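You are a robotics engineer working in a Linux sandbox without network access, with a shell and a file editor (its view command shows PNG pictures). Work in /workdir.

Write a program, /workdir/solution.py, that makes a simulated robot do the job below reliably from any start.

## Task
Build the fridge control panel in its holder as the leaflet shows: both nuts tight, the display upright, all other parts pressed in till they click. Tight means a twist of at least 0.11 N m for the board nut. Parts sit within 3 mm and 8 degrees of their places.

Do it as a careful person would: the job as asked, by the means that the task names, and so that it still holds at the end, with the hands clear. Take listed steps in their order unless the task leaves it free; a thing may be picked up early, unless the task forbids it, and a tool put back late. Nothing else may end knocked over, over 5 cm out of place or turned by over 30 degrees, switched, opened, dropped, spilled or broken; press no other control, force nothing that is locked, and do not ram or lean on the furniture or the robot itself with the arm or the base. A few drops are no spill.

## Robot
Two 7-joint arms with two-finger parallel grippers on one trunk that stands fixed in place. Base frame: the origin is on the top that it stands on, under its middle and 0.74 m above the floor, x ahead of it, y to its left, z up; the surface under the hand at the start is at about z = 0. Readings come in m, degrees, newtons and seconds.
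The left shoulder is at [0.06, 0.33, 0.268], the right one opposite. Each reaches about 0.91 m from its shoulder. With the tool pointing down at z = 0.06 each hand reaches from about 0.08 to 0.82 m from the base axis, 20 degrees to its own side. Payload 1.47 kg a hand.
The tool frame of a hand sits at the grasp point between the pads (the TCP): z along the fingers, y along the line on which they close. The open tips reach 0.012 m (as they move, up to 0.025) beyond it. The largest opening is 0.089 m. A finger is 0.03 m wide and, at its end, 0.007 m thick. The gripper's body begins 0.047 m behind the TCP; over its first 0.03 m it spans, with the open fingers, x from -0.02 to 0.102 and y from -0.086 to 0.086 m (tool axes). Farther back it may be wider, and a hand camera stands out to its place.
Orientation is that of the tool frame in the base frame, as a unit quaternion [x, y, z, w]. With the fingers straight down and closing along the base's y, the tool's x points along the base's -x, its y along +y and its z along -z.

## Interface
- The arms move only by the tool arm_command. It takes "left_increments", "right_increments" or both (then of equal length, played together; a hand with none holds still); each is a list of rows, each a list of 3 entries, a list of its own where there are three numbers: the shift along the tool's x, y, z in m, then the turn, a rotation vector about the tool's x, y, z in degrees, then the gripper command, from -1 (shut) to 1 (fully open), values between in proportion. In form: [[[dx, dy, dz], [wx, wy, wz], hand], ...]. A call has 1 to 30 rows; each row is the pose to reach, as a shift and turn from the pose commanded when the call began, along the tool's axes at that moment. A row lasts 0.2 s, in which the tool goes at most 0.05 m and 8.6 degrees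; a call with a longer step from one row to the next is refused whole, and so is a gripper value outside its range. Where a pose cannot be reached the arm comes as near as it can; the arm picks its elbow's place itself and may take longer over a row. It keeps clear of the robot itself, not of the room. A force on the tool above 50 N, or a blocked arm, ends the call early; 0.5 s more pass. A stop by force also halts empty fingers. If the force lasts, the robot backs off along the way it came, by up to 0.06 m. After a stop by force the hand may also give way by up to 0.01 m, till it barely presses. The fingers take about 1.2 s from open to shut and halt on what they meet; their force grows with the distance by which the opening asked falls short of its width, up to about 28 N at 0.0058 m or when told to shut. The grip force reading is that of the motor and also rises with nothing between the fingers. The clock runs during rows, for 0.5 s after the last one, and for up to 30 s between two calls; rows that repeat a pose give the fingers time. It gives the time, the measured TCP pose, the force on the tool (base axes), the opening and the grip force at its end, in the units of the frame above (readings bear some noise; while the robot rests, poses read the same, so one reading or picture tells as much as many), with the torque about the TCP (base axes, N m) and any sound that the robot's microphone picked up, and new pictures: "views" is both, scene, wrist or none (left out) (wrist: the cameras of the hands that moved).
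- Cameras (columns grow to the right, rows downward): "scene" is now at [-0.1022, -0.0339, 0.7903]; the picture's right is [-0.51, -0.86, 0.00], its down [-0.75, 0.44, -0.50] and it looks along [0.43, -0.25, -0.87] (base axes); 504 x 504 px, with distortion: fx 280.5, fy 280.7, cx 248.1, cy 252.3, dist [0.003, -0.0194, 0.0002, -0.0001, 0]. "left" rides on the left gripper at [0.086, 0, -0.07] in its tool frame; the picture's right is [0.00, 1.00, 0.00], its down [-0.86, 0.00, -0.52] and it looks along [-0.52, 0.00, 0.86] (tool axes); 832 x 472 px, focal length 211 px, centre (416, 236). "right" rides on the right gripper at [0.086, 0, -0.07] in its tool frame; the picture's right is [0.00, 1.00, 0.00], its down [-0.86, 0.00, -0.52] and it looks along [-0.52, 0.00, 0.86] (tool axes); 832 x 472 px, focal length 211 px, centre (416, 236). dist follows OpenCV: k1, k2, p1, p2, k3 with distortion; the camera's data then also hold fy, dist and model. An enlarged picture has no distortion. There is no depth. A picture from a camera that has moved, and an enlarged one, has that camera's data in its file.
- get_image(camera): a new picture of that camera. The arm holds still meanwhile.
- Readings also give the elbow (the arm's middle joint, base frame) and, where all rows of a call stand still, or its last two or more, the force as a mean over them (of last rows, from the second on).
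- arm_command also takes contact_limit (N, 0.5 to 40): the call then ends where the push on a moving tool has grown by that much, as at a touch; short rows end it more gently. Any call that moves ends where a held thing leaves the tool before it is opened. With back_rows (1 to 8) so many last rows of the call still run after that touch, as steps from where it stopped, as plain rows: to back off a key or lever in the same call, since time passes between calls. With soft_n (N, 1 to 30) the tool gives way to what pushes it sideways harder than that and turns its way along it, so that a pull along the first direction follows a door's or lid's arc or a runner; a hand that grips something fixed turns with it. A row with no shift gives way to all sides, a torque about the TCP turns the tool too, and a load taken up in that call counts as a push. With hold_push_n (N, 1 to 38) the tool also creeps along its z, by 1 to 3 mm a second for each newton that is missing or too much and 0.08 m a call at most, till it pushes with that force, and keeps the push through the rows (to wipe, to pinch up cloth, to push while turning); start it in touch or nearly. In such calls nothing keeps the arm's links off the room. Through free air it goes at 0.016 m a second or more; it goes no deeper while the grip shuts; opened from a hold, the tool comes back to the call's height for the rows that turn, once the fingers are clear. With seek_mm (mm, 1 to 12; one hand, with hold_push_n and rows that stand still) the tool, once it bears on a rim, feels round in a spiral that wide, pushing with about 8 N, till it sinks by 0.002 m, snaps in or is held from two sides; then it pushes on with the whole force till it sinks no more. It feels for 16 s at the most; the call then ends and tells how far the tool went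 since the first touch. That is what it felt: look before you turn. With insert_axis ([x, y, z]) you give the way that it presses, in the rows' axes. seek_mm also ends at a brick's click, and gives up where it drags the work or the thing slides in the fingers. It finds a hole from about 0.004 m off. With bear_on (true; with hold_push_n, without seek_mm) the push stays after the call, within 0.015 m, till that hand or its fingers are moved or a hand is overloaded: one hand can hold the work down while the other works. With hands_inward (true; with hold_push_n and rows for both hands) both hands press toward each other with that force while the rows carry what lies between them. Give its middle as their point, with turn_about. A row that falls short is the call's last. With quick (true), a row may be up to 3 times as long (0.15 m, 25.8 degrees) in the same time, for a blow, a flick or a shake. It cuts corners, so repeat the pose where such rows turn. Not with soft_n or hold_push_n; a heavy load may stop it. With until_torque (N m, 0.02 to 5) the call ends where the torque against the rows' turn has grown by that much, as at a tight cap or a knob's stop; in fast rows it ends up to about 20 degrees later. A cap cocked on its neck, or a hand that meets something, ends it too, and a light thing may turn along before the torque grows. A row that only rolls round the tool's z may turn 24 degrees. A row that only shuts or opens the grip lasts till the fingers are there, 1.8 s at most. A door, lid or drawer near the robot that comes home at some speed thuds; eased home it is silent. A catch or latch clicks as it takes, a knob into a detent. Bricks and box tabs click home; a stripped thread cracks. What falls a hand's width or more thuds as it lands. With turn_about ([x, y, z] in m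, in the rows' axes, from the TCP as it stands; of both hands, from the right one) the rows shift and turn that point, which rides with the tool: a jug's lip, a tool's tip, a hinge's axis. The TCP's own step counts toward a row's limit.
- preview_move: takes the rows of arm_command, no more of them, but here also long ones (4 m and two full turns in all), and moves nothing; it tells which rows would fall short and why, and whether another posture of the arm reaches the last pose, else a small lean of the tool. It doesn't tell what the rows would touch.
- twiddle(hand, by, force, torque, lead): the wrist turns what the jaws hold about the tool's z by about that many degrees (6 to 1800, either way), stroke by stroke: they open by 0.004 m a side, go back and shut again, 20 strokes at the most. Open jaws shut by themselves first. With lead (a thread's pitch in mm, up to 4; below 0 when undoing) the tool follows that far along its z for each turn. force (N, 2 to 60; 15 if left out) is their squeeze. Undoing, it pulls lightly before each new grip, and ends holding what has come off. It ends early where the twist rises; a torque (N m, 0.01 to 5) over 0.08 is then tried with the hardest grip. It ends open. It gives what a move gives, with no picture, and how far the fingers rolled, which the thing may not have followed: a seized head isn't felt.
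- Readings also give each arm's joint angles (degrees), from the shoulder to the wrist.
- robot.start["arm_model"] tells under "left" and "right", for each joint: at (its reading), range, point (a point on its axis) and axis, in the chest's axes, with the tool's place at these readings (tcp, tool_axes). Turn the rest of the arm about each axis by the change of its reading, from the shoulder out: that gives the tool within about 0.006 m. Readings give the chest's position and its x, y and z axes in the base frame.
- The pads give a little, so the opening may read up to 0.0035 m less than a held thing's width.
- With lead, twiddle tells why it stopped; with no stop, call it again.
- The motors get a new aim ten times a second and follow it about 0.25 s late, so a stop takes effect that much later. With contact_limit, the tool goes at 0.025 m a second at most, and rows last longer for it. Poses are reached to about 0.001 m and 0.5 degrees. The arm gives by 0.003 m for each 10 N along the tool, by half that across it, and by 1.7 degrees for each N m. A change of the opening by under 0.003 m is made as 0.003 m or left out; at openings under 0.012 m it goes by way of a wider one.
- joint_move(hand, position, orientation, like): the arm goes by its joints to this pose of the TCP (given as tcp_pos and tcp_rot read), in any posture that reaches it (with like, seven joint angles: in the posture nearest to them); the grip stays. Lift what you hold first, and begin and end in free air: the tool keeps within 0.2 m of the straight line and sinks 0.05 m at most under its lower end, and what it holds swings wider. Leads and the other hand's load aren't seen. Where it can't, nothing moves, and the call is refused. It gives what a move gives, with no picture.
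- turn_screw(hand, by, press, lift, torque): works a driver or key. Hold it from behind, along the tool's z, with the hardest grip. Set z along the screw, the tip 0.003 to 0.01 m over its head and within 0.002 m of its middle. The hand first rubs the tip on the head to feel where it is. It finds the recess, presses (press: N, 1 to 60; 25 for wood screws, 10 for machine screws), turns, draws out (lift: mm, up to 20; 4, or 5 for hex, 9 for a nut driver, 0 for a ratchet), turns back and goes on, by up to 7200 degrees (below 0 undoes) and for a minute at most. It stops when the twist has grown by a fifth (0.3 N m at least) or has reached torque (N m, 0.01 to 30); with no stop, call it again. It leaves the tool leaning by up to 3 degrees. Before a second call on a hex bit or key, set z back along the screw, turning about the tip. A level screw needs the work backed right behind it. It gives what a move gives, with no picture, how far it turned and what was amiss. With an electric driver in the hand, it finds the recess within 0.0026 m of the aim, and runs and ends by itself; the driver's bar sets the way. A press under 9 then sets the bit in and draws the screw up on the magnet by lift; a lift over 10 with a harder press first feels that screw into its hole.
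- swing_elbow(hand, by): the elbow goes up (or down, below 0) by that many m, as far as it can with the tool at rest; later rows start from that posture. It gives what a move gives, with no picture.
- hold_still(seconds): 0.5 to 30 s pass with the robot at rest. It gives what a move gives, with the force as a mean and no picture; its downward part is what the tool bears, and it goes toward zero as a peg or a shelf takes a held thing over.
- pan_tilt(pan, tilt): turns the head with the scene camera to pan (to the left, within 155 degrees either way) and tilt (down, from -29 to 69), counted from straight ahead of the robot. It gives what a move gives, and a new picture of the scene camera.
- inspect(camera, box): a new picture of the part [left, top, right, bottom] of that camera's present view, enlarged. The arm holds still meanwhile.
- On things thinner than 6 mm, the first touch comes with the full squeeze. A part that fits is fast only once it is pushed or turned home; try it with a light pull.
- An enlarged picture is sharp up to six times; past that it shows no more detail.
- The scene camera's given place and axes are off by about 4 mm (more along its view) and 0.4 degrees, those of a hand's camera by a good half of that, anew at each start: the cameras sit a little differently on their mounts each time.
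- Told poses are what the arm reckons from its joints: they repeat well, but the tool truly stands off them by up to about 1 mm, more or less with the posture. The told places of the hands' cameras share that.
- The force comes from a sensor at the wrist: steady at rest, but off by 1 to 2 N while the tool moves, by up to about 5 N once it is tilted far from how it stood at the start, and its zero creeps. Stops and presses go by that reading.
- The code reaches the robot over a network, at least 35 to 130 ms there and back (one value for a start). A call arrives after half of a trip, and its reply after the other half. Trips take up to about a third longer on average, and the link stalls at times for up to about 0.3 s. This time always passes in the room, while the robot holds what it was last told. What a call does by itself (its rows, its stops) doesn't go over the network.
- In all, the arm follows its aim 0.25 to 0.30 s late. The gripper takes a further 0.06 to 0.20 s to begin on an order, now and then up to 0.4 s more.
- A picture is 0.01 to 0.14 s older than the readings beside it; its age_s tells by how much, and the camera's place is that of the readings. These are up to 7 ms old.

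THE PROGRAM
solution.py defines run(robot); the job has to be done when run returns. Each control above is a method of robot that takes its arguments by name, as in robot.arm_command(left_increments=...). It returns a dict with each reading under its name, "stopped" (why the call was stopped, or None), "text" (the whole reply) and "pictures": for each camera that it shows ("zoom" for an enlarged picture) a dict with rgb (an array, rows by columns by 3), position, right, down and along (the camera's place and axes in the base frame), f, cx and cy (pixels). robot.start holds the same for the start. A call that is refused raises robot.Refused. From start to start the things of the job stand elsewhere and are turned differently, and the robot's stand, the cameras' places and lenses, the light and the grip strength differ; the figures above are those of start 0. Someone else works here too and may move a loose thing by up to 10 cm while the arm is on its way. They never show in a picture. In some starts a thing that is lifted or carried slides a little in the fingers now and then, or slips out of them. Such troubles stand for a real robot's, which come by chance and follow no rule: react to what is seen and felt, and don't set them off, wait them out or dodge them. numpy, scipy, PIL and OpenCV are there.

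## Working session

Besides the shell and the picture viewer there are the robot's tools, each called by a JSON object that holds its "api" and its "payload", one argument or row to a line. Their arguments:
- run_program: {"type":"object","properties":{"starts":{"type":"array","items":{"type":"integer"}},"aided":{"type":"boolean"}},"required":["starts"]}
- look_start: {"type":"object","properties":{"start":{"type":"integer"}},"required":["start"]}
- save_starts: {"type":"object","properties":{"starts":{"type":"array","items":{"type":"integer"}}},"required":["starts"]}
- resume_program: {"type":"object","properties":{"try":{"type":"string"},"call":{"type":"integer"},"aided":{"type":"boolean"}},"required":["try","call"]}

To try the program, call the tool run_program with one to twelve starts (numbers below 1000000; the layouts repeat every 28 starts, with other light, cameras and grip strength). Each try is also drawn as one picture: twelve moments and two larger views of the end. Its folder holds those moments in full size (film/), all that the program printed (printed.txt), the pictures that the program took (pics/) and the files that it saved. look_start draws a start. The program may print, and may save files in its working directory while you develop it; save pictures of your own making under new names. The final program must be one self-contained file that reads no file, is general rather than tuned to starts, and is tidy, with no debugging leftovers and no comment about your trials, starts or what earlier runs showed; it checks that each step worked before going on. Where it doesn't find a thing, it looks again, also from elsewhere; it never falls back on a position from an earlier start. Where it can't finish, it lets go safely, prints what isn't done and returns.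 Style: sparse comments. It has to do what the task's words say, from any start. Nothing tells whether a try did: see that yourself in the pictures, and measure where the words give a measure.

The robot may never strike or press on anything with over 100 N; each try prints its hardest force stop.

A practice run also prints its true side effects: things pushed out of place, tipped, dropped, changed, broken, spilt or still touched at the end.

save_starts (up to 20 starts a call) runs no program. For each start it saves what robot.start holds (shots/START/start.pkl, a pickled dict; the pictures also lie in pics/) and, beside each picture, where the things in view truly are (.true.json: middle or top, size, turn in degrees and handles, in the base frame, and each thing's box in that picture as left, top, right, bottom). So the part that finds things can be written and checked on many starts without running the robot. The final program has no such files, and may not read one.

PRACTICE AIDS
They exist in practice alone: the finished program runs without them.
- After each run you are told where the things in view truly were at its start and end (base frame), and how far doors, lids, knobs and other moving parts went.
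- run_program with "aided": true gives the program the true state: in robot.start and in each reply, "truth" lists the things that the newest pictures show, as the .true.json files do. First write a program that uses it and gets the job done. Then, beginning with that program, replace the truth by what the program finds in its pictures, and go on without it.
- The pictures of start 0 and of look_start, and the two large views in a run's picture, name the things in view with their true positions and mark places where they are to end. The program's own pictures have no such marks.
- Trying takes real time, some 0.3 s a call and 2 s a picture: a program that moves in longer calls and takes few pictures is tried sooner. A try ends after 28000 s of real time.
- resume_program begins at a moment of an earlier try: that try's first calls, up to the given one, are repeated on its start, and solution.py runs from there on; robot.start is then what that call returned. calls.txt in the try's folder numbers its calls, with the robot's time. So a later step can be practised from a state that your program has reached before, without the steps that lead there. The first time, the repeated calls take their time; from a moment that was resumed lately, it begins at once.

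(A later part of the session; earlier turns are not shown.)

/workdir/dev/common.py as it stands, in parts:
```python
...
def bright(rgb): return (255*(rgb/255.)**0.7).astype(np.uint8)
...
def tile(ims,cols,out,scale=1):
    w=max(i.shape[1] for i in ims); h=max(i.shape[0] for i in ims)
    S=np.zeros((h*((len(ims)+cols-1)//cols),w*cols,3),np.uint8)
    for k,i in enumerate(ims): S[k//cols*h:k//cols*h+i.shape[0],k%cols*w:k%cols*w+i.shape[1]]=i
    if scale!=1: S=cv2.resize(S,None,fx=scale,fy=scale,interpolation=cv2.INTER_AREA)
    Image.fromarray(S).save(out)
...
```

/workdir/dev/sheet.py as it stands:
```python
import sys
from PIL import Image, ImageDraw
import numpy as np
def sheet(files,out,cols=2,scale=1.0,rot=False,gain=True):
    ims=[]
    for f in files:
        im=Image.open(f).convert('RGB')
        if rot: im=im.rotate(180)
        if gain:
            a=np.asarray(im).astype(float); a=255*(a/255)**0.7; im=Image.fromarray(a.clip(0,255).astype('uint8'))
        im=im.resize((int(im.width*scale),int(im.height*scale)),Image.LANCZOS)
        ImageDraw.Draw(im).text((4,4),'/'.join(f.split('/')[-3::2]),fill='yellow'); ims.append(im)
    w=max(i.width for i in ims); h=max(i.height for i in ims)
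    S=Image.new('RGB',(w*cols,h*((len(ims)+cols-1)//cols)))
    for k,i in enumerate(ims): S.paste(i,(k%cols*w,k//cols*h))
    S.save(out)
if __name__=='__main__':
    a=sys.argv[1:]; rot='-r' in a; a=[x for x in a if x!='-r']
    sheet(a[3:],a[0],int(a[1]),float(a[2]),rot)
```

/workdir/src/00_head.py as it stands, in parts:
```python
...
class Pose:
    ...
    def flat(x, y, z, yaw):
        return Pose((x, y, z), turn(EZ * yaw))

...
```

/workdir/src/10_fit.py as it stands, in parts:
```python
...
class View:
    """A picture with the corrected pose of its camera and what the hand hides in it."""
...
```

```bash
cd /workdir; cat dev/lib0.py dev/logwrap.py dev/logs.py dev/common.py dev/dims.py dev/m1.py dev/m2.py dev/armtest.py dev/lay.py
```

```text
import numpy as np, pickle, json
from scipy.spatial.transform import Rotation as Rot
np.set_printoptions(precision=4, suppress=True, linewidth=160)
CAMP=np.array([0.086,0,-0.07])
def down(yaw=0.0):
    return Rot.from_euler('z',yaw,degrees=True).as_matrix()@np.diag([-1.,1,-1])
class B:
    def __init__(s,robot):
        s.r=robot; s.last=robot.start; s.g={'left':1.0,'right':1.0}; s.truth={}; s.note(robot.start)
    def note(s,r):
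        if 'left_tcp_pos' in r: s.last=r
        tr=r.get('truth')
        if tr:
            if isinstance(tr,dict): tr=tr.get('things',tr)
            for t in tr:
                n=t['name']
                if n=='board nut':
                    L=s.truth.setdefault('nuts',[])
                    L[:]=[q for q in L if np.linalg.norm(np.array(q['centre'])-t['centre'])>0.01]+[t]
                else: s.truth[n]=t
        return r
    def pose(s,h):
        return np.array(s.last[h+'_tcp_pos']),Rot.from_quat(s.last[h+'_tcp_rot']).as_matrix()
    def rows(s,h,p,R,g,step=0.04,turn=7):
        p0,R0=s.pose(h)
        if p is None: p=p0
        if R is None: R=R0
        d=R0.T@(np.array(p)-p0); w=Rot.from_matrix(R0.T@R).as_rotvec(degrees=True)
        n=int(max(1,np.ceil(np.linalg.norm(d)/step),np.ceil(np.linalg.norm(w)/turn)))
        return [[list(map(float,d*k/n)),list(map(float,w*k/n)),float(g)] for k in range(1,n+1)]
    def move(s,h,p=None,R=None,g=None,step=0.04,hold=0,**kw):
        if g is not None: s.g[h]=g
        while True:
            rows=s.rows(h,p,R,s.g[h],step)
            more=len(rows)+hold>30
            rows=rows[:25] if more else rows+[rows[-1]]*hold
            r=s.note(s.r.arm_command(**{h+'_increments':rows},**kw))
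            if r['stopped']: print('STOP',r['stopped'])
            if not more or r['stopped']: return r
    def jm(s,h,p,R,like=None):
        kw={} if like is None else {'like':list(map(float,like))}
        r=s.note(s.r.joint_move(hand=h,position=list(map(float,p)),orientation=list(map(float,Rot.from_matrix(R).as_quat())),**kw))
        if r['stopped']: print('STOP',r['stopped'])
        return r
    def cam(s,h):
        p,R=s.pose(h)
        a=np.radians(31.1)
        return p+R@CAMP, R@np.array([[0,-np.cos(a),-np.sin(a)],[1,0,0],[0,-np.sin(a),np.cos(a)]])
    def zoom(s,h,P,k=6):
        c,C=s.cam(h); q=C.T@(np.array(P)-c); u,v=np.array([416,236])+211*q[:2]/q[2]
        w,hh=416/k,236/k
        u=min(max(u,w),832-w); v=min(max(v,hh),472-hh)
        return s.note(s.r.inspect(camera=h,box=[int(round(x)) for x in (u-w,v-hh,u+w,v+hh)]))
    def show(s,h,tag=''):
        r=s.last
        print(tag,'t',r['time'],'p',r[h+'_tcp_pos'],'q',r[h+'_tcp_rot'],'F',r[h+'_contact_force'],'M',r[h+'_moment'],'op',r[h+'_opening'],'gf',r[h+'_gripper_force'],'J',r[h+'_joint angles'],'stop',r['stopped'])
class Kin:
    def __init__(s,start,h):
        m=start['arm_model'][h]; C=np.array(start['chest axes']).T; c=np.array(start['chest position'])
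        s.q0=np.radians(m['at']); s.lim=np.radians(m['range'])
        s.pt=np.array(m['point'])@C.T+c; s.ax=np.array(m['axis'])@C.T; s.ax/=np.linalg.norm(s.ax,axis=1)[:,None]
        s.tcp=C@np.array(m['tcp'])+c; s.R=Rot.from_matrix(C@np.array(m['tool_axes']).T).as_matrix()
    def fk(s,q):
        R=np.eye(3); t=np.zeros(3); P=[];A=[]
        Rs=Rot.from_rotvec(s.ax*(q-s.q0)[:,None]).as_matrix()
        for p,a,Ri in zip(s.pt,s.ax,Rs):
            P.append(R@p+t); A.append(R@a)
            t=t+R@(p-Ri@p); R=R@Ri
        return R@s.tcp+t,R@s.R,np.array(P),np.array(A)
    def ik(s,p,R,q=None):
        best=None
        sg=s.ax[0][2]
        az=np.arctan2(p[1]-s.pt[0][1],p[0]-s.pt[0][0])*sg
        for q7 in (0,-2,2):
            q=np.array([az,0,0,2.3,0,0.8,q7])
            for it in range(60):
                x,Rx,P,A=s.fk(q)
                e=np.r_[p-x,Rot.from_matrix(R@Rx.T).as_rotvec()*0.3]
                J=np.vstack([np.cross(A,x-P).T,A.T*0.3])
                Ji=J.T@np.linalg.inv(J@J.T+1e-5*np.eye(6))
                pull=np.zeros(7); pull[2]=-q[2]*0.5; pull[4]=-q[4]*0.5
                d=Ji@e+(np.eye(7)-Ji@J)@pull
                q=q+d*min(1,0.4/np.abs(d).max())
                q[6]=(q[6]+np.pi)%(2*np.pi)-np.pi
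                q=np.clip(q,s.lim[:,0],s.lim[:,1])
                if np.abs(d).max()<1e-4: break
            err=np.linalg.norm(e)
            if best is None or err<best[0]: best=err,q
            if err<5e-4: break
        return np.degrees(best[1]),best[0]
def go(b,h,p,R):
    if not hasattr(b,'kin'): b.kin={k:Kin(b.r.start,k) for k in ('left','right')}
    q,e=b.kin[h].ik(np.array(p,float),R)
    try:
        return b.jm(h,p,R,q)
    except b.r.Refused as x:
        print('REFUSED',p,q,e,x)
class Logged:
    def __init__(s,robot):
        s._r=robot; s.start=robot.start; s.Refused=robot.Refused; s.log=[('start',{},s._strip(robot.start))]
    def _strip(s,r):
        o={k:v for k,v in r.items() if k!='pictures'}
        o['pictures']={c:{a:b for a,b in p.items() if a!='rgb'} for c,p in (r.get('pictures') or {}).items()}
        return o
    def __getattr__(s,n):
        f=getattr(s._r,n)
        def g(**kw):
            try: r=f(**kw)
            except s.Refused as e:
                s.log.append((n,kw,{'refused':str(e)})); raise
            s.log.append((n,kw,s._strip(r))); return r
        return g
_run=run
def run(robot):
    import pickle
    L=Logged(robot)
    try: _run(L)
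    finally: pickle.dump(L.log,open('log.pkl','wb'))
import pickle,glob,json,numpy as np,os
from PIL import Image
def loadlog(d,rgb=True):
    log=pickle.load(open(d+'/log.pkl','rb'))
    js=sorted(glob.glob(d+'/pics/*.json')); js=[j for j in js if 'true' not in j]
    meta=[(j,json.load(open(j))) for j in js]; used=set()
    last=None
    for n,kw,r in log:
        if 'right_tcp_pos' in r: last=r
        for c,p in r.get('pictures',{}).items():
            for j,m in meta:
                if j not in used and j.endswith('_'+c+'.json') and abs(m.get('age_s',0)-p.get('age_s',0))<1e-6 and ('position' not in m or np.allclose(m['position'],p['position'])):
                    used.add(j); p['file']=j[:-5]+'.png'; p['reading']=last; p['hand']=kw.get('camera',c)
                    if rgb: p['rgb']=np.asarray(Image.open(p['file']).convert('RGB'))
                    break
    return log
def pics(d,rgb=True):
    return [p for n,kw,r in loadlog(d,rgb) for p in r.get('pictures',{}).values() if 'file' in p]
import sys,glob,os,pickle,json
sys.path.insert(0,'/workdir/dev')
from logs import *
from PIL import Image
for _f in sorted(glob.glob('/workdir/src/*.py')): exec(compile(open(_f).read(),_f,'exec'),globals())
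np.set_printoptions(precision=4,suppress=True,linewidth=200)
def bright(rgb): return (255*(rgb/255.)**0.7).astype(np.uint8)
def draw(fit,view,k=1,im=None):
    if im is None: im=cv2.resize(bright(view.rgb),None,fx=k,fy=k,interpolation=cv2.INTER_CUBIC)
    for s,h in zip(fit.sightings,fit.hits):
        if s.view is view:
            for p,ok in zip(s.pixels(fit.x),h):
                cv2.circle(im,tuple(np.rint(((p+0.5)*k-0.5)*16).astype(int).tolist()),12,(0,255,255) if ok>0.3 else (255,0,0),-1,cv2.LINE_AA,4)
    return im
def tile(ims,cols,out,scale=1):
    w=max(i.shape[1] for i in ims); h=max(i.shape[0] for i in ims)
    S=np.zeros((h*((len(ims)+cols-1)//cols),w*cols,3),np.uint8)
    for k,i in enumerate(ims): S[k//cols*h:k//cols*h+i.shape[0],k%cols*w:k%cols*w+i.shape[1]]=i
    if scale!=1: S=cv2.resize(S,None,fx=scale,fy=scale,interpolation=cv2.INTER_AREA)
    Image.fromarray(S).save(out)
def ortho(view,pose,z,u0,u1,v0,v1,s=6,grid=10):
    U,V=np.meshgrid(np.arange(u0,u1,1/s),np.arange(v1,v0,-1/s))
    m=view.project(pose(np.stack([U,V,U*0+z],-1)*MM)).astype(np.float32)
    im=bright(cv2.remap(view.rgb,m,None,cv2.INTER_CUBIC))
    if grid:
        for k in range(int(np.ceil(u0/grid)),int(u1/grid)+1):
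            x=int(round((k*grid-u0)*s)); cv2.putText(im,str(k*grid),(x+2,12),0,0.4,(255,255,0))
            for j in range(int(np.ceil(v0/grid)),int(v1/grid)+1):
                cv2.circle(im,(x,int(round((v1-j*grid)*s))),1,(255,0,255),-1)
    return im
def loadpic(f):
    j=json.load(open(f.replace('.png','.json'))); j={k:(np.array(v) if isinstance(v,list) else v) for k,v in j.items()}
    j['rgb']=np.asarray(Image.open(f).convert('RGB')); j['file']=f; return j
from common import *
def fit_dims(build,dims,views,poses,rounds=(.003,.002,.0015,.001,.0007,.0005),fixed=(),pose_spread=(.003,.003,.003,.004,.004,.01),dim_spread=2.0):
    dims=dict(dims); names=[n for n in dims if n not in fixed]; poses=list(poses); d0=dict(dims); p0=list(poses)
    for far in rounds:
        S=build(**dims); D=[]
        for n in names:
            for e in (1e-4,-1e-4):
                S2=build(**{**dims,n:dims[n]+e})
                if S2.points.shape==S.points.shape: break
            D.append((S2.points-S.points)/e)
        D=np.array(D); rows=[];F=[];W=[];N=[];sg=[]
        for k,(v,p) in enumerate(zip(views,poses)):
            s=Sighting(v,S,lambda x,v,p=p:(p.nudged(x),v.camera),np.zeros(6),far); sg.append(s)
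            f,w=s.peaks(far); J=np.zeros((len(f),len(names)+6*len(views)))
            J[:,len(names)+6*k:len(names)+6*k+6]=s.slopes(np.zeros(6))
            for i in range(len(names)):
                J[:,i]=((v.project(p(s.points+D[i][s.index]*0.01))-s.origin)*s.normal).sum(1)/0.01
            rows.append(J);F.append(f);W.append(w);N.append(np.maximum(.3*far/s.pixel,.5))
        J=np.vstack(rows);F=np.concatenate(F);W=np.concatenate(W);N=np.concatenate(N)
        sp=np.r_[[dim_spread]*len(names),np.tile(pose_spread,len(views))]
        off=np.r_[[d0[n]-dims[n] for n in names],np.concatenate([a.step_to(b) for a,b in zip(poses,p0)])]
        st=np.zeros(J.shape[1])
        for _ in range(8):
            m=F-J@st; w=W/(N**2+m**2)*N**2/(N**2+.25*m**2); H=J.T@(w[:,None]*J)+np.diag(1/sp**2)
            st=np.linalg.solve(H,J.T@(w*F)+off/sp**2)
        for i,n in enumerate(names): dims[n]+=st[i]
        poses=[p.nudged(st[len(names)+6*k:len(names)+6*k+6]) for k,p in enumerate(poses)]
    sd=np.sqrt(np.diag(np.linalg.inv(H)))
    print(' '.join(f'{n}={dims[n]:.2f}({sd[i]:.2f})' for i,n in enumerate(names)))
    S=build(**dims); fits=[fit_pose([v],S,p,FLAT,(1e-5,)*3,reach=(.0005,))[1] for v,p in zip(views,poses)]
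    print('scores',[round(f.score,2) for f in fits])
    return dims,poses,fits
def frame(S,u,l,w,t,h,shape=rectangle,colour=BRIGHT):
    if shape is rectangle:
        S.patch(rectangle(u,0,l+2*t,w+2*t),h,ANY); S.patch(rectangle(u,0,l,w),h,-colour)
        for s in (-1,1):
            S.solid(rectangle(u+s*(l+t)/2,0,t,w+2*t),0,h); S.solid(rectangle(u,s*(w+t)/2,l+2*t,t),0,h)
    else:
        S.patch(circle(u,0,l+2*t,24),h,ANY); S.patch(circle(u,0,l,24),h,-colour)
        o,i=circle(u,0,l+2*t,12),circle(u,0,l,12)
        for k in range(12): S.solid(np.array([i[k-1],o[k-1],o[k],i[k]]),0,h)
from common import *
P5=lambda n:loadpic(f'runs/005_start0/pics/{n:03d}_zoom.png'); P6=lambda n:loadpic(f'runs/006_start0/pics/{n:03d}_zoom.png')
bp=[P5(n) for n in (31,34,36)]+[P6(n) for n in (73,75,77,82,84,89,91,93)]
hp=[P5(n) for n in (25,27,29)]+[P6(n) for n in (12,23,33,54,56,59,61,63,66,68,70)]
if __name__=='__main__':
    S=Shape(2.5); S.prism(rectangle(0,0,300,42),-2,0,GREEN)
    for u in (-67.3,-57,-35.6,-28.8,-4,28): S.patch(rectangle(u,0,2.8,8.4),0,RED)
    for u in (-138,138): S.patch(circle(u,0,6.8,12),0,-GREEN)
    S.done()
    V=[View(p,np.array([0,0,0.005,0,0,0])) for p in bp]
    b0=Pose.flat(0.225,-0.229,0.015,np.radians(-88))
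    for v in V:
        p,f=fit_pose([v],S,b0,LEVEL,(.01,.01,.005,.1),search=[(.005,.001),(.005,.001),(0.003,0.0015),(.02,.01)]); print(p.p,np.degrees(p.yaw),f.score,f.count)
    V=[View(p) for p in bp]
    def place(x,v): return b0.nudged(np.r_[x[:3],0,0,x[3]]), v.told@Pose().nudged(x[4:])
    f=fit_edges([(v,S,place) for v in V],np.r_[0,0,0,0,0,0,.005,0,0,0],np.array([.01]*3+[.1]+[.01]*3+[.02]*3),reach=[.004,.003,.003,.002,.002,.001,.001,.0006])
    print(f.x,f.score)
    tile([draw(f,v) for v in V[:9]],3,'pics/a.png',0.8)
from dims import *
from m1 import bp,hp
mount=np.array([-0.0001,0,0.005,0,0,0])
def board(L,W,th,hu,hd,ru,rp,rl,rt,rh,bu,bp,bl,bt,bh,du,dp,dl,dw,dt,dh,pw,pl,s1,sp,sw,sh,fu,fp,fl,fw,fh,t0,t1,tv,tw,gi,gl):
    S=Shape(2.0); S.prism(rectangle(0,0,L,W),-th,0,GREEN)
    for u in (ru-rp,ru+rp,bu-bp,bu+bp,du-dp,du+dp): S.patch(rectangle(u,0,pw,pl),0,RED)
    for u in (-hu,hu): S.patch(circle(u,0,hd,12),0,-GREEN)
    frame(S,ru,rl,rl,rt,rh); frame(S,bu,bl,bl,bt,bh,circle); frame(S,du,dl,dw,dt,dh)
    for k in range(3):
        S.prism(rectangle(s1+k*sp,0,sw,sw),0,sh,-GREEN); S.solid(circle(s1+k*sp,0,5,8),sh,23)
    for s in (-1,1):
        S.prism(rectangle(fu+s*fp,0,fl,fw),0,fh,-GREEN)
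        U=np.array([[gi,-gl],[gi+gl*0+7,-gl]])
    S.patch(np.array([[t0,tv],[t1,tv-tw],[t1,tv+tw]]),0,RED)
    return S.done()
d=dict(L=300,W=42,th=2,hu=138,hd=6.8,ru=-62.2,rp=5.1,rl=21.5,rt=2.5,rh=6,bu=-32.2,bp=3.4,bl=17.5,bt=3,bh=6,du=12,dp=16,dl=49.5,dw=25.5,dt=2.5,dh=6,pw=2.8,pl=8.4,s1=52,sp=26,sw=12,sh=5,fu=-98.5,fp=15,fl=11,fw=13,fh=12,t0=-148.5,t1=-134.5,tv=-16.5,tw=4,gi=1,gl=1)
V=[View(p,mount) for p in bp]; b0=Pose.flat(0.225,-0.229,0.015,np.radians(-88)); S=board(**d)
poses=[fit_pose([v],S,b0,LEVEL,(.01,.01,.005,.1),search=[(.005,.001),(.005,.001),(0.003,0.0015),(.02,.01)])[0] for v in V]
d,poses,fits=fit_dims(board,d,V,poses,fixed=('gi','gl','W'))
print([round(p.p[2]*1e3,1) for p in poses])
tile([draw(fits[i],V[i]) for i in (1,3,4,7,8,9)],2,'pics/a.png',1)
import sys,pickle; sys.path.insert(0,'dev')
from lib0 import *
import cv2
for s in ():
    d=pickle.load(open(f'shots/{s}/start.pkl','rb'))
    for h in ('left','right'):
        k=Kin(d,h); x,R,P,A=k.fk(np.zeros(7))
        if s==0 or h=='right': print(h,x-P[0],R.round(2).tolist(),(P-P[0]).round(4).tolist(),A.round(2).tolist())
S=[(0,0,0,-.25,.066),(0,0,0,-.19,.052),(0,0,0,-.13,.052),(1,0,0,-.07,.052),(1,0,0,0,.058),(1,0,.04,0,.055),
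(2,0,.09,0,.052),(2,0,.1,.06,.042),(2,0,.09,.12,.048),(2,0,.04,.125,.052),(2,0,0,.135,.055),(2,0,0,.185,.048),
(3,0,0,.235,.048),(3,.02,.005,.275,.052),(3,.0525,0,.293,.053),(3,.0525,-.045,.293,.05),
(4,.0525,-.085,.293,.052),(4,.02,-.095,.345,.042),(4,-.025,-.085,.4,.052),(4,-.025,-.04,.405,.05),(4,-.025,0,.405,.053),(4,-.025,0,.46,.043),
(5,-.025,0,.51,.043),(5,-.025,.02,.555,.043),(5,-.025,.05,.595,.037),(5,-.025,.05,.6355,.045),
(6,-.025,0,.6355,.045),(6,-.065,0,.6355,.047),(6,-.101,0,.615,.048),(6,-.101,0,.67,.043),(7,-.101,0,.715,.042),(7,-.101,0,.765,.05)]
ims=[]
for s in (0,23,14,25):
    d=pickle.load(open(f'shots/{s}/start.pkl','rb')); p=d['pictures']['scene']
    im=cv2.resize((255*(p['rgb']/255)**0.7).astype('uint8'),None,fx=1.5,fy=1.5,interpolation=cv2.INTER_CUBIC)
    for h in ('left','right'):
        k=Kin(d,h); x,R,P0,A0=k.fk(np.zeros(7)); q=np.radians(d[h+'_joint angles'])
        T=[np.eye(4)]
        for a,pt,qq in zip(A0,P0,q):
            M=np.eye(4); M[:3,:3]=Rot.from_rotvec(a*qq).as_matrix(); M[:3,3]=pt-M[:3,:3]@pt; T.append(T[-1]@M)
        for l,a,b_,c,r in S:
            X=(T[l]@np.r_[P0[0]+[a,b_,c],1])[:3]; v=X-p['position']; n=v/np.linalg.norm(v); e1=np.cross(n,[0,0,1.]);e1/=np.linalg.norm(e1);e2=np.cross(n,e1)
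            t=np.linspace(0,6.3,30)[:,None]; V=v+r*(np.cos(t)*e1+np.sin(t)*e2); z=V@p['along']
            uv=np.c_[p['cx']+p['f']*V@p['right']/z,p['cy']+p['f']*V@p['down']/z]*1.5
            cv2.polylines(im,[uv.astype(np.int32)],True,[(255,0,0),(0,255,0),(0,80,255),(255,255,0),(255,0,255),(0,255,255),(255,128,0),(0,0,0)][l],1)
    ims.append(im[:560])
cv2.imwrite('pics/a.png',np.vstack([np.hstack(ims[:2]),np.hstack(ims[2:])])[...,::-1])
import json,pickle,glob,sys
import numpy as np
for s in range(28):
    th={}
    for f in glob.glob(f'shots/{s}/pics/*.true.json'):
        for t in json.load(open(f))['things']: th[t['name']]=t
    d=pickle.load(open(f'shots/{s}/start.pkl','rb'))
    print('==',s,'L',d['left_tcp_pos'],'R',d['right_tcp_pos'],d.get('head pan, tilt'),d['pictures']['scene']['position'])
    if s<4:
        for n,t in th.items(): print('   ',n,t['centre'],t.get('size'),t.get('yaw'),t.get('tilt'))
    else:
        print('   ',', '.join(f"{n}({t['centre'][0]:.2f},{t['centre'][1]:.2f},{t.get('yaw')})" for n,t in th.items()))
```

```bash
cd /workdir; python dev/sheet.py pics/a.png 2 1 runs/005_start0/pics/025_zoom.png runs/005_start0/pics/027_zoom.png runs/005_start0/pics/029_zoom.png runs/005_start0/pics/031_zoom.png runs/005_start0/pics/034_zoom.png runs/005_start0/pics/036_zoom.png; python dev/lay.py | head -80
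```

```text
== 0 L [0.3903, -0.0316, 0.2932] R [0.414, -0.4893, 0.2897] [-30.4, 60.2] [-0.1022 -0.0339  0.7903]
    circuit board [0.225, -0.229, 0.025] [0.3, 0.042, 0.026] -88.0 0
    board nut [0.251, 0.008, 0.006] [0.02, 0.019, 0.011] 31.0 0
    fuse [0.403, -0.107, 0.015] [0.032, 0.006, 0.006] -92.0 9
    relay [0.498, -0.054, 0.009] [0.02, 0.02, 0.018] 173.0 0
    buzzer [0.199, -0.499, 0.009] [0.016, 0.016, 0.017] 5.0 0
    number display [0.105, -0.206, 0.009] [0.048, 0.024, 0.018] -161.0 0
    panel cover [0.48, -0.265, 0.017] [0.32, 0.056, 0.034] -90.0 0
    orange key cap [0.4, -0.173, 0.008] [0.015, 0.015, 0.016] 173.0 0
    blue key cap [0.118, -0.267, 0.008] [0.015, 0.015, 0.016] 13.0 0
    green key cap [0.414, -0.303, 0.008] [0.015, 0.015, 0.016] -34.0 0
    fuse rest [0.404, -0.107, 0.007] [0.05, 0.03, 0.015] -92.0 0
    dishcloth [0.391, 0.124, 0.016] None None None
    leaflet [0.637, -0.286, 0.133] [0.42, 0.193, 0.265] -94.0 0
    panel back plate [0.315, -0.265, 0.026] [0.326, 0.062, 0.027] -90.0 0
    board rest [0.225, -0.229, 0.006] [0.214, 0.05, 0.012] -88.0 0
    scouring block [0.265, 0.246, 0.039] [0.056, 0.028, 0.078] 0.0 0
== 1 L [0.3867, -0.063, 0.3249] R [0.2764, -0.4069, 0.2947] [-14.9, 63.8] [-0.0992 -0.0161  0.7857]
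    circuit board [0.106, -0.027, 0.013] [0.3, 0.042, 0.026] 87.0 0
    board nut [0.292, -0.432, 0.006] [0.02, 0.019, 0.011] -172.0 0
    fuse [0.387, 0.01, 0.015] [0.032, 0.006, 0.006] -90.0 9
    relay [0.524, 0.032, 0.009] [0.02, 0.02, 0.018] 113.0 0
    buzzer [0.369, -0.16, 0.009] [0.016, 0.016, 0.017] 164.0 0
    number display [0.469, -0.419, 0.009] [0.048, 0.024, 0.018] 106.0 0
    panel cover [0.472, -0.181, 0.017] [0.32, 0.056, 0.034] -92.0 0
    orange key cap [0.256, -0.345, 0.008] [0.015, 0.015, 0.016] -3.0 0
    blue key cap [0.342, -0.396, 0.008] [0.015, 0.015, 0.016] 110.0 0
    green key cap [0.4, -0.407, 0.008] [0.015, 0.015, 0.016] 31.0 0
    fuse rest [0.388, 0.01, 0.007] [0.05, 0.03, 0.015] -90.0 0
    panel back plate [0.315, -0.165, 0.026] [0.326, 0.062, 0.027] -90.0 0
    board rest [0.174, -0.216, 0.006] [0.214, 0.05, 0.012] -85.0 0
    leaflet [0.633, -0.223, 0.133] [0.42, 0.193, 0.265] -93.0 0
    dishcloth [0.391, 0.224, 0.016] None None None
== 2 L [0.4573, -0.0709, 0.2273] R [0.2677, -0.3774, 0.2559] [-26.2, 61.9] [-0.1016 -0.0287  0.7883]
    circuit board [0.225, -0.253, 0.025] [0.3, 0.042, 0.026] 92.0 0
    board nut [0.252, -0.092, 0.006] [0.02, 0.019, 0.011] 125.0 0
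    fuse [0.409, -0.081, 0.015] [0.032, 0.006, 0.006] -97.0 9
    relay [0.155, 0.063, 0.009] [0.02, 0.02, 0.018] -92.0 0
    buzzer [0.387, -0.413, 0.009] [0.016, 0.016, 0.017] 80.0 0
    number display [0.178, -0.008, 0.009] [0.048, 0.024, 0.018] 71.0 0
    panel cover [0.476, -0.212, 0.017] [0.32, 0.056, 0.034] -88.0 0
    orange key cap [0.393, -0.222, 0.008] [0.015, 0.015, 0.016] 107.0 0
    blue key cap [0.411, -0.494, 0.008] [0.015, 0.015, 0.016] 9.0 0
    green key cap [0.15, -0.196, 0.008] [0.015, 0.015, 0.016] 111.0 0
    fuse rest [0.409, -0.081, 0.007] [0.05, 0.03, 0.015] -97.0 0
    panel back plate [0.315, -0.215, 0.026] [0.326, 0.062, 0.027] -90.0 0
    leaflet [0.645, -0.256, 0.133] [0.42, 0.193, 0.265] -84.0 0
    board rest [0.213, -0.23, 0.006] [0.214, 0.05, 0.012] -91.0 0
    dishcloth [0.391, 0.174, 0.016] None None None
== 3 L [0.3851, -0.0716, 0.3249] R [0.3909, -0.4291, 0.3573] [-19.8, 60.1] [-0.0968 -0.0228  0.7904]
    circuit board [0.22, -0.165, 0.025] [0.3, 0.042, 0.026] -90.0 0
    board nut [0.272, -0.478, 0.006] [0.02, 0.019, 0.011] 170.0 0
    fuse [0.426, -0.024, 0.015] [0.032, 0.006, 0.006] -92.0 9
    relay [0.217, 0.05, 0.009] [0.02, 0.02, 0.018] -63.0 0
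    buzzer [0.303, 0.063, 0.009] [0.016, 0.016, 0.017] -151.0 0
    number display [0.154, -0.162, 0.009] [0.048, 0.024, 0.018] -7.0 0
    panel cover [0.448, -0.239, 0.017] [0.32, 0.056, 0.034] -92.0 0
    blue key cap [0.569, -0.403, 0.008] [0.015, 0.015, 0.016] -104.0 0
    fuse rest [0.426, -0.024, 0.007] [0.05, 0.03, 0.015] -92.0 0
    panel back plate [0.315, -0.165, 0.026] [0.326, 0.062, 0.027] -90.0 0
    leaflet [0.653, -0.157, 0.133] [0.42, 0.193, 0.265] -90.0 0
    board rest [0.22, -0.165, 0.006] [0.214, 0.05, 0.012] -90.0 0
    dishcloth [0.391, 0.224, 0.016] None None None
== 4 L [0.4627, -0.0042, 0.331] R [0.367, -0.4171, 0.2898] [-20.3, 60.2] [-0.0971 -0.0232  0.7903]
    circuit board(0.21,-0.19,91.0), board nut(0.41,-0.31,-53.0), fuse(0.29,0.07,-120.0), relay(0.41,-0.17,162.0), buzzer(0.14,-0.15,64.0), number display(0.47,-0.38,-25.0), panel cover(0.49,-0.17,-90.0), blue key cap(0.25,-0.41,-97.0), green key cap(0.27,-0.37,64.0), leaflet(0.64,-0.14,-91.0), panel back plate(0.32,-0.17,-90.0), fuse rest(0.29,0.07,-120.0), board rest(0.22,-0.20,-87.0), dishcloth(0.39,0.22,None)
== 5 L [0.4626, -0.0132, 0.3395] R [0.3506, -0.4835, 0.3574] [-25.3, 61.1] [-0.1003 -0.0283  0.7892]
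    circuit board(0.21,-0.07,-76.0), board nut(0.42,-0.43,134.0), fuse(0.39,-0.11,-90.0), relay(0.17,-0.42,158.0), buzzer(0.41,-0.28,-154.0), number display(0.34,-0.54,143.0), panel cover(0.48,-0.23,-94.0), orange key cap(0.19,-0.46,171.0), blue key cap(0.38,-0.45,-54.0), green key cap(0.23,-0.42,70.0), leaflet(0.65,-0.14,-90.0), fuse rest(0.39,-0.11,-90.0), dishcloth(0.39,0.12,None), panel back plate(0.32,-0.27,-90.0), scouring block(0.27,0.25,0.0)
== 6 L [0.3869, -0.0592, 0.3371] R [0.2902, -0.3606, 0.3402] [-23.6, 62.3] [-0.1008 -0.0259  0.7879]
    circuit board(0.21,-0.20,-93.0), board nut(0.40,-0.25,67.0), fuse(0.40,-0.00,-97.0), relay(0.30,0.12,-88.0), buzzer(0.41,-0.44,-105.0), number display(0.22,0.00,-179.0), panel cover(0.48,-0.17,-90.0), orange key cap(0.28,-0.45,-87.0), blue key cap(0.13,-0.04,-81.0), green key cap(0.38,-0.12,115.0), fuse rest(0.40,-0.00,-97.0), panel back plate(0.32,-0.17,-90.0), board rest(0.21,-0.20,-93.0), leaflet(0.65,-0.20,-85.0), dishcloth(0.39,0.22,None)
== 7 L [0.4622, -0.023, 0.3111] R [0.2644, -0.3804, 0.3269] [-27.4, 61.2] [-0.1015 -0.0303  0.7892]
    circuit board(0.16,-0.28,86.0), board nut(0.33,-0.25,-144.0), fuse(0.39,-0.05,-87.0), relay(0.44,-0.07,-47.0), buzzer(0.25,0.05,-78.0), number display(0.21,-0.48,154.0), panel cover(0.39,-0.26,-90.0), orange key cap(0.30,-0.44,144.0), blue key cap(0.41,-0.47,-63.0), green key cap(0.27,-0.49,43.0), fuse rest(0.39,-0.05,-87.0), leaflet(0.58,-0.25,-92.0), panel back plate(0.27,-0.21,-90.0), dishcloth(0.34,0.17,None), board rest(0.17,-0.19,-87.0)
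== 8 L [0.3868, -0.0591, 0.2855] R [0.2628, -0.3808, 0.2541] [-37.5, 68.8] [-0.1153 -0.0343  0.781 ]
    circuit board(0.22,-0.26,-90.0), board nut(0.40,-0.38,5.0), fuse(0.37,-0.05,-61.0), relay(0.15,-0.09,11.0), buzzer(0.20,-0.07,5.0), number display(0.20,-0.53,91.0), panel cover(0.45,-0.33,-91.0), orange key cap(0.17,-0.30,-64.0), blue key cap(0.37,-0.30,172.0), green key cap(0.21,-0.46,82.0), panel back plate(0.32,-0.27,-90.0), board rest(0.22,-0.26,-90.0), fuse rest(0.38,-0.05,-61.0), dishcloth(0.39,0.12,None), leaflet(0.64,-0.23,-94.0), scouring block(0.27,0.25,0.0)
== 9 L [0.3905, -0.029, 0.331] R [0.1524, -0.6088, 0.3064] [-47.5, 58.1] [-0.1131 -0.0512  0.7927]
    circuit board(0.17,-0.64,-15.0), board nut(0.16,-0.49,-127.0), fuse(0.39,-0.20,-72.0), relay(0.44,-0.13,-63.0), buzzer(0.23,-0.12,97.0), number display(0.16,-0.26,79.0), panel cover(0.48,-0.36,-90.0), orange key cap(0.41,-0.28,8.0), blue key cap(0.49,-0.59,153.0), green key cap(0.42,-0.56,-154.0), dishcloth(0.39,0.02,None), scouring block(0.27,0.15,0.0), fuse rest(0.39,-0.20,-72.0), board rest(0.22,-0.36,-90.0), mist bottle(0.27,0.22,-90.0)
== 10 L [0.4588, -0.0584, 0.2487] R [0.3172, -0.3993, 0.3219] [-17.5, 62.4] [-0.0985 -0.0193  0.7878]
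    circuit board(0.22,-0.18,-91.0), board nut(0.39,-0.18,-177.0), fuse(0.38,0.04,-87.0), relay(0.48,-0.43,-24.0), buzzer(0.30,-0.43,-26.0), number display(0.08,-0.16,-44.0), panel cover(0.47,-0.16,-87.0), orange key cap(0.39,-0.37,155.0), blue key cap(0.18,-0.39,-91.0), green key cap(0.39,-0.23,-20.0), fuse rest(0.39,0.04,-87.0), panel back plate(0.32,-0.17,-90.0), leaflet(0.64,-0.23,-87.0), board rest(0.22,-0.18,-91.0), dishcloth(0.39,0.22,None)
== 11 L [0.462, -0.029, 0.2955] R [0.3364, -0.4149, 0.3518] [-22.1, 62.4] [-0.1003 -0.0243  0.7876]
    circuit board(0.22,-0.14,79.0), board nut(0.23,-0.35,-8.0), fuse(0.41,0.04,-85.0), relay(0.07,-0.12,-96.0), buzzer(0.50,0.04,11.0), number display(0.40,-0.19,109.0), panel cover(0.48,-0.17,-90.0), orange key cap(0.38,-0.35,-179.0), blue key cap(0.17,-0.33,-164.0), green key cap(0.41,-0.14,-25.0), leaflet(0.63,-0.17,-90.0), fuse rest(0.41,0.04,-85.0), panel back plate(0.32,-0.17,-90.0), dishcloth(0.39,0.22,None), board rest(0.22,-0.12,-89.0)
== 12 L [0.4628, -0.0183, 0.3453] R [0.3221, -0.4054, 0.337] [-19.2, 62.0] [-0.0987 -0.0213  0.7882]Exception ignored on flushing sys.stdout:
BrokenPipeError: [Errno 32] Broken pipe
```

View /workdir/pics/a.png

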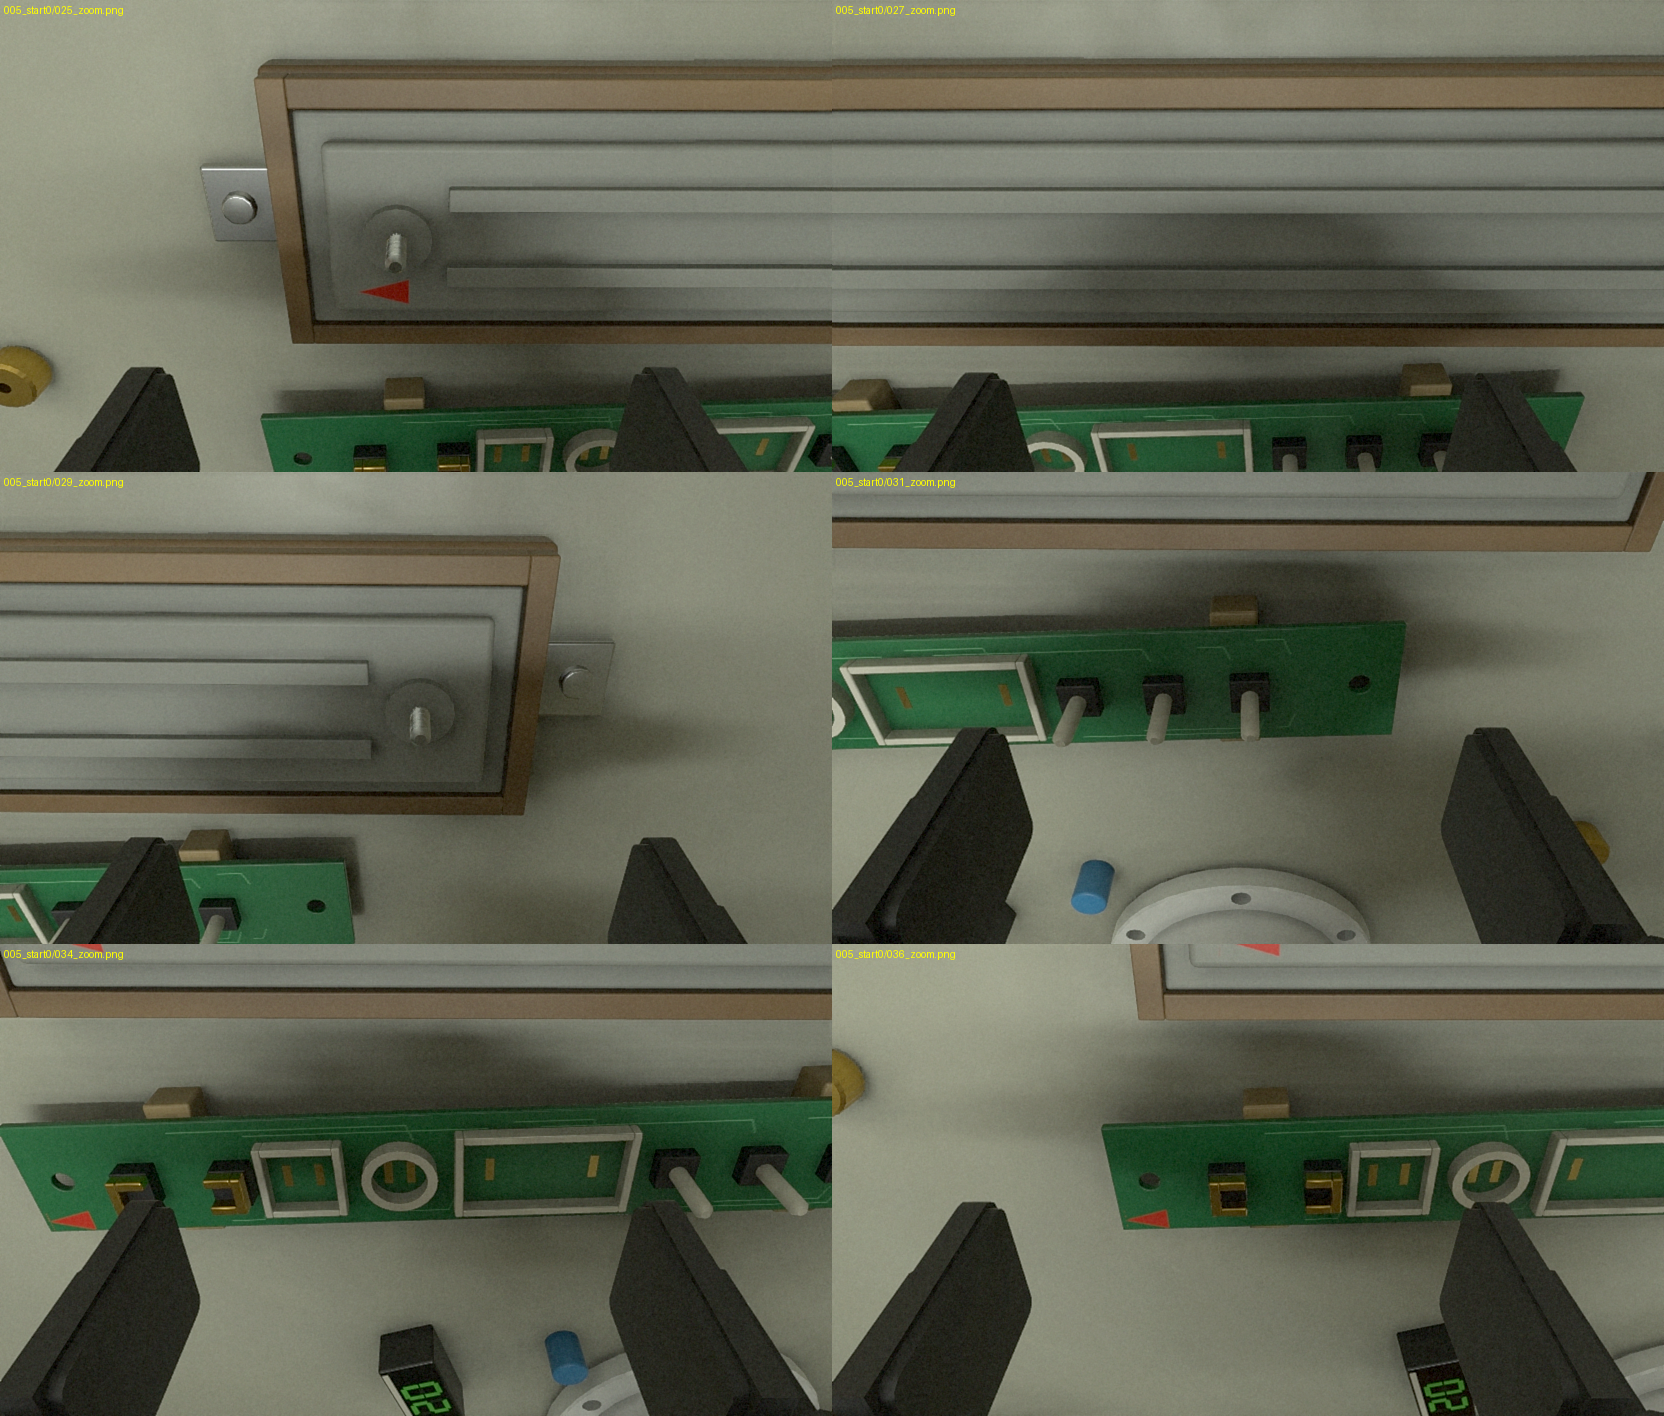

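View /workdir/start0/pics/000_scene.png

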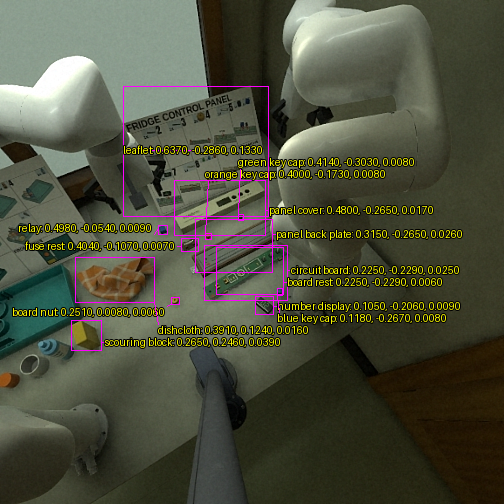

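```bash
cd /workdir; cat > dev/m3.py <<'E'
from dims import *
from m1 import hp
mount=np.array([-0.0001,0,0.005,0,0,0])
V=[View(p,mount) for p in hp]
for v in V: print(v.camera.p, v.camera.R[:,2], v.f)
h0=Pose.flat(.315,-.265,0,-np.pi/2)
tile([bright(v.rgb) for v in V[3:]],3,'pics/a.png',0.75)
E
cd dev; cd ..; PYTHONPATH=dev python dev/m3.py
```

```text
Traceback (most recent call last):
  File "/workdir/dev/m3.py", line 1, in <module>
    from dims import *
  File "/workdir/dev/dims.py", line 1, in <module>
    from common import *
  File "/workdir/dev/common.py", line 5, in <module>
    for _f in sorted(glob.glob('/workdir/src/*.py')): exec(compile(open(_f).read(),_f,'exec'),globals())
                                                      ~~~~^^^^^^^^^^^^^^^^^^^^^^^^^^^^^^^^^^^^^^^^^^^^^^
  File "/workdir/src/00_head.py", line 5, in <module>
    import cv2
ModuleNotFoundError: No module named 'cv2'
```

View /workdir/pics/a.png

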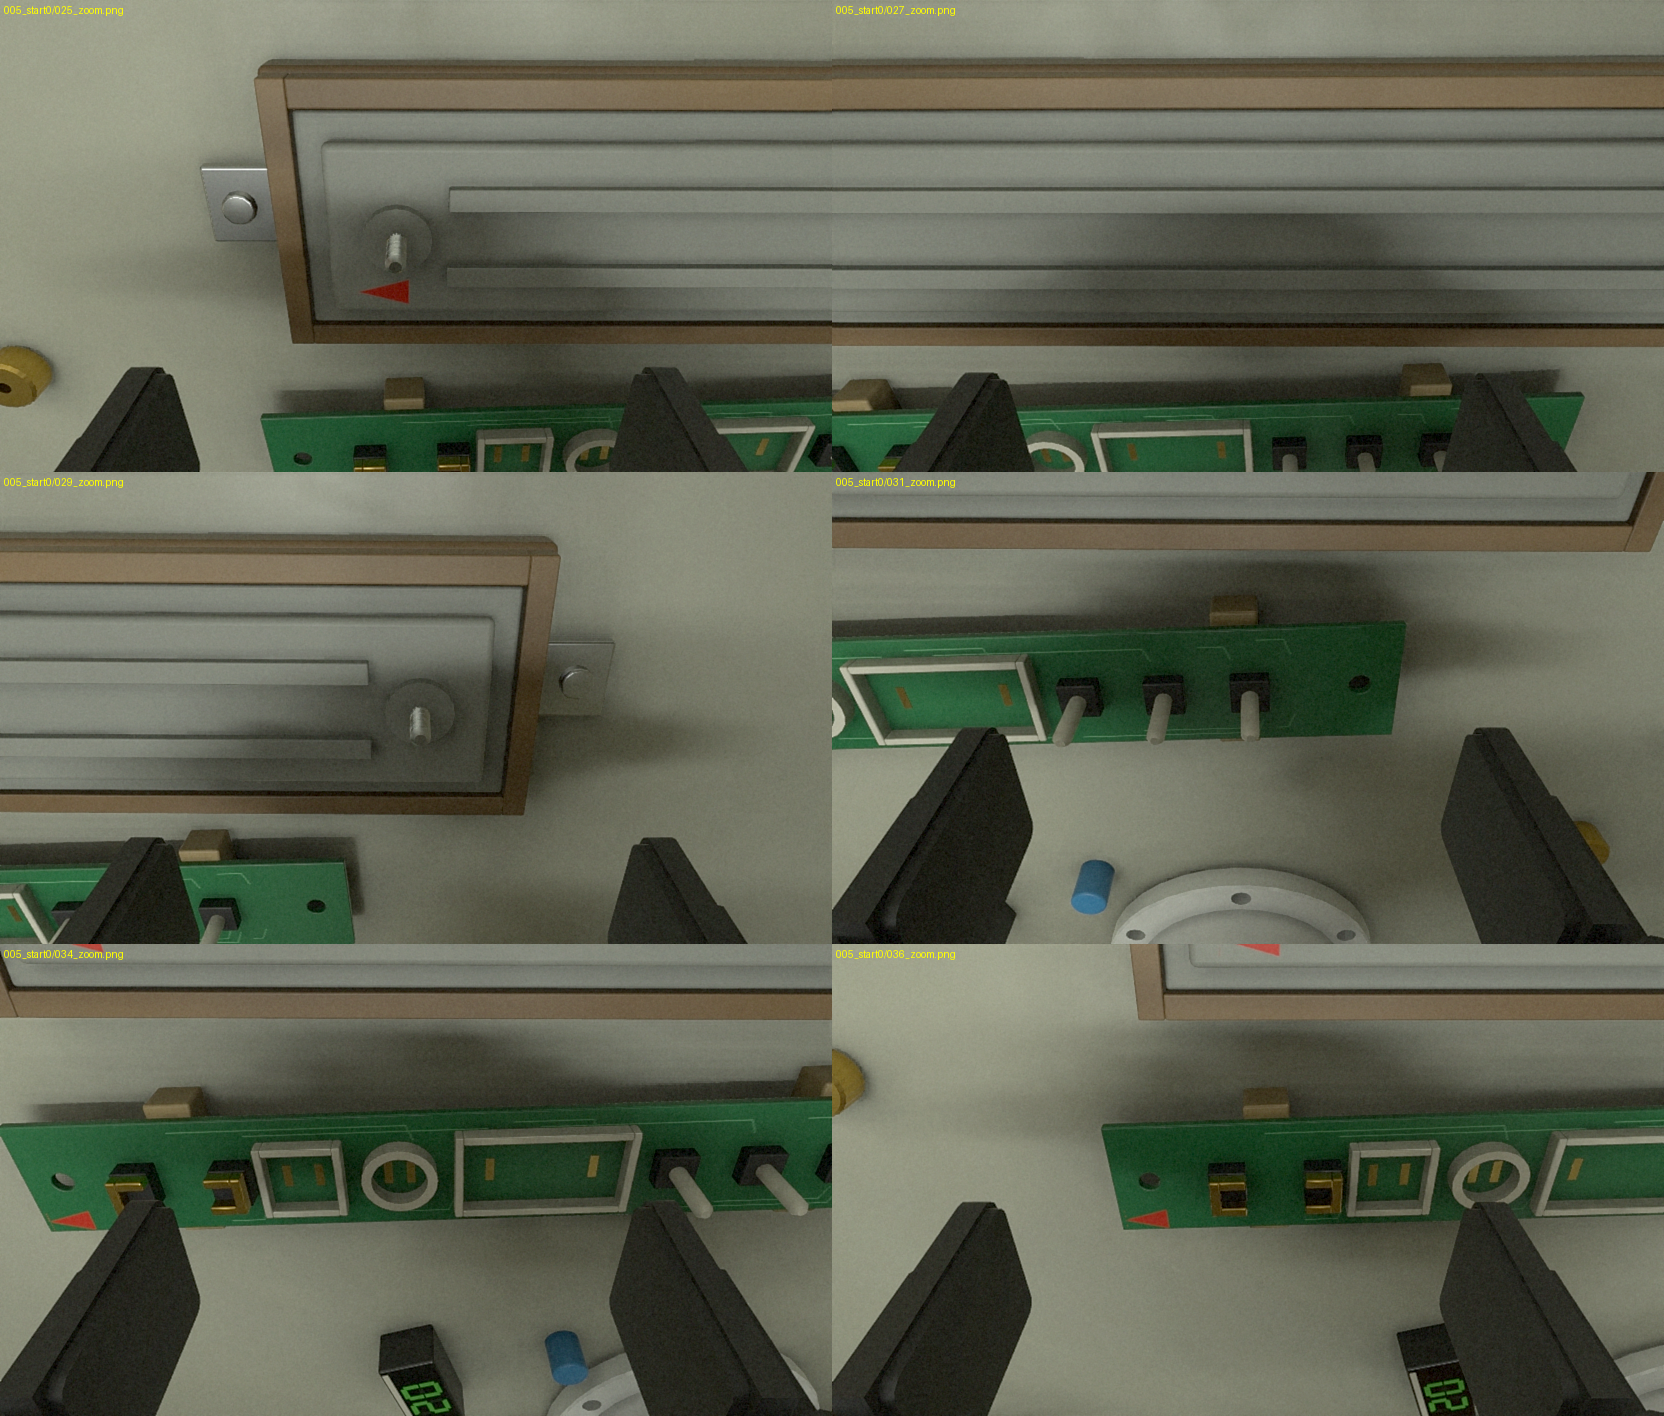

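```bash
cd /workdir; python dev/m3.py
```

```text
[ 0.3779 -0.1297  0.1465] [-0.5132 -0.005  -0.8583] 528.5
[ 0.3772 -0.2664  0.1452] [-0.5192  0.0078 -0.8546] 526.7
[ 0.3796 -0.3997  0.148 ] [-0.516  -0.0028 -0.8566] 526.7
[ 0.3143 -0.2329  0.1379] [ 0.0014  0.5159 -0.8567] 421.8
[ 0.3144 -0.3332  0.1371] [ 0.0008  0.5159 -0.8567] 421.8
[ 0.3153 -0.4622  0.1372] [ 0.0007  0.5161 -0.8565] 421.8
[ 0.3152 -0.3334  0.2175] [ 0.002   0.516  -0.8566] 421.8
[ 0.3146 -0.182   0.1674] [ 0.0008  0.514  -0.8578] 421.8
[ 0.3429 -0.1498  0.1572] [-0.5165 -0.002  -0.8563] 421.8
[ 0.3425 -0.3801  0.1569] [-0.5165 -0.     -0.8563] 421.8
[ 0.3828 -0.2648  0.2676] [-0.5159 -0.003  -0.8567] 421.8
[ 0.315  -0.0666  0.1372] [ 0.001  -0.5175 -0.8557] 421.8
[ 0.3147 -0.2973  0.1375] [ 0.0005 -0.5163 -0.8564] 421.8
[ 0.3145 -0.1819  0.2173] [ 0.0013 -0.5181 -0.8553] 421.8
```

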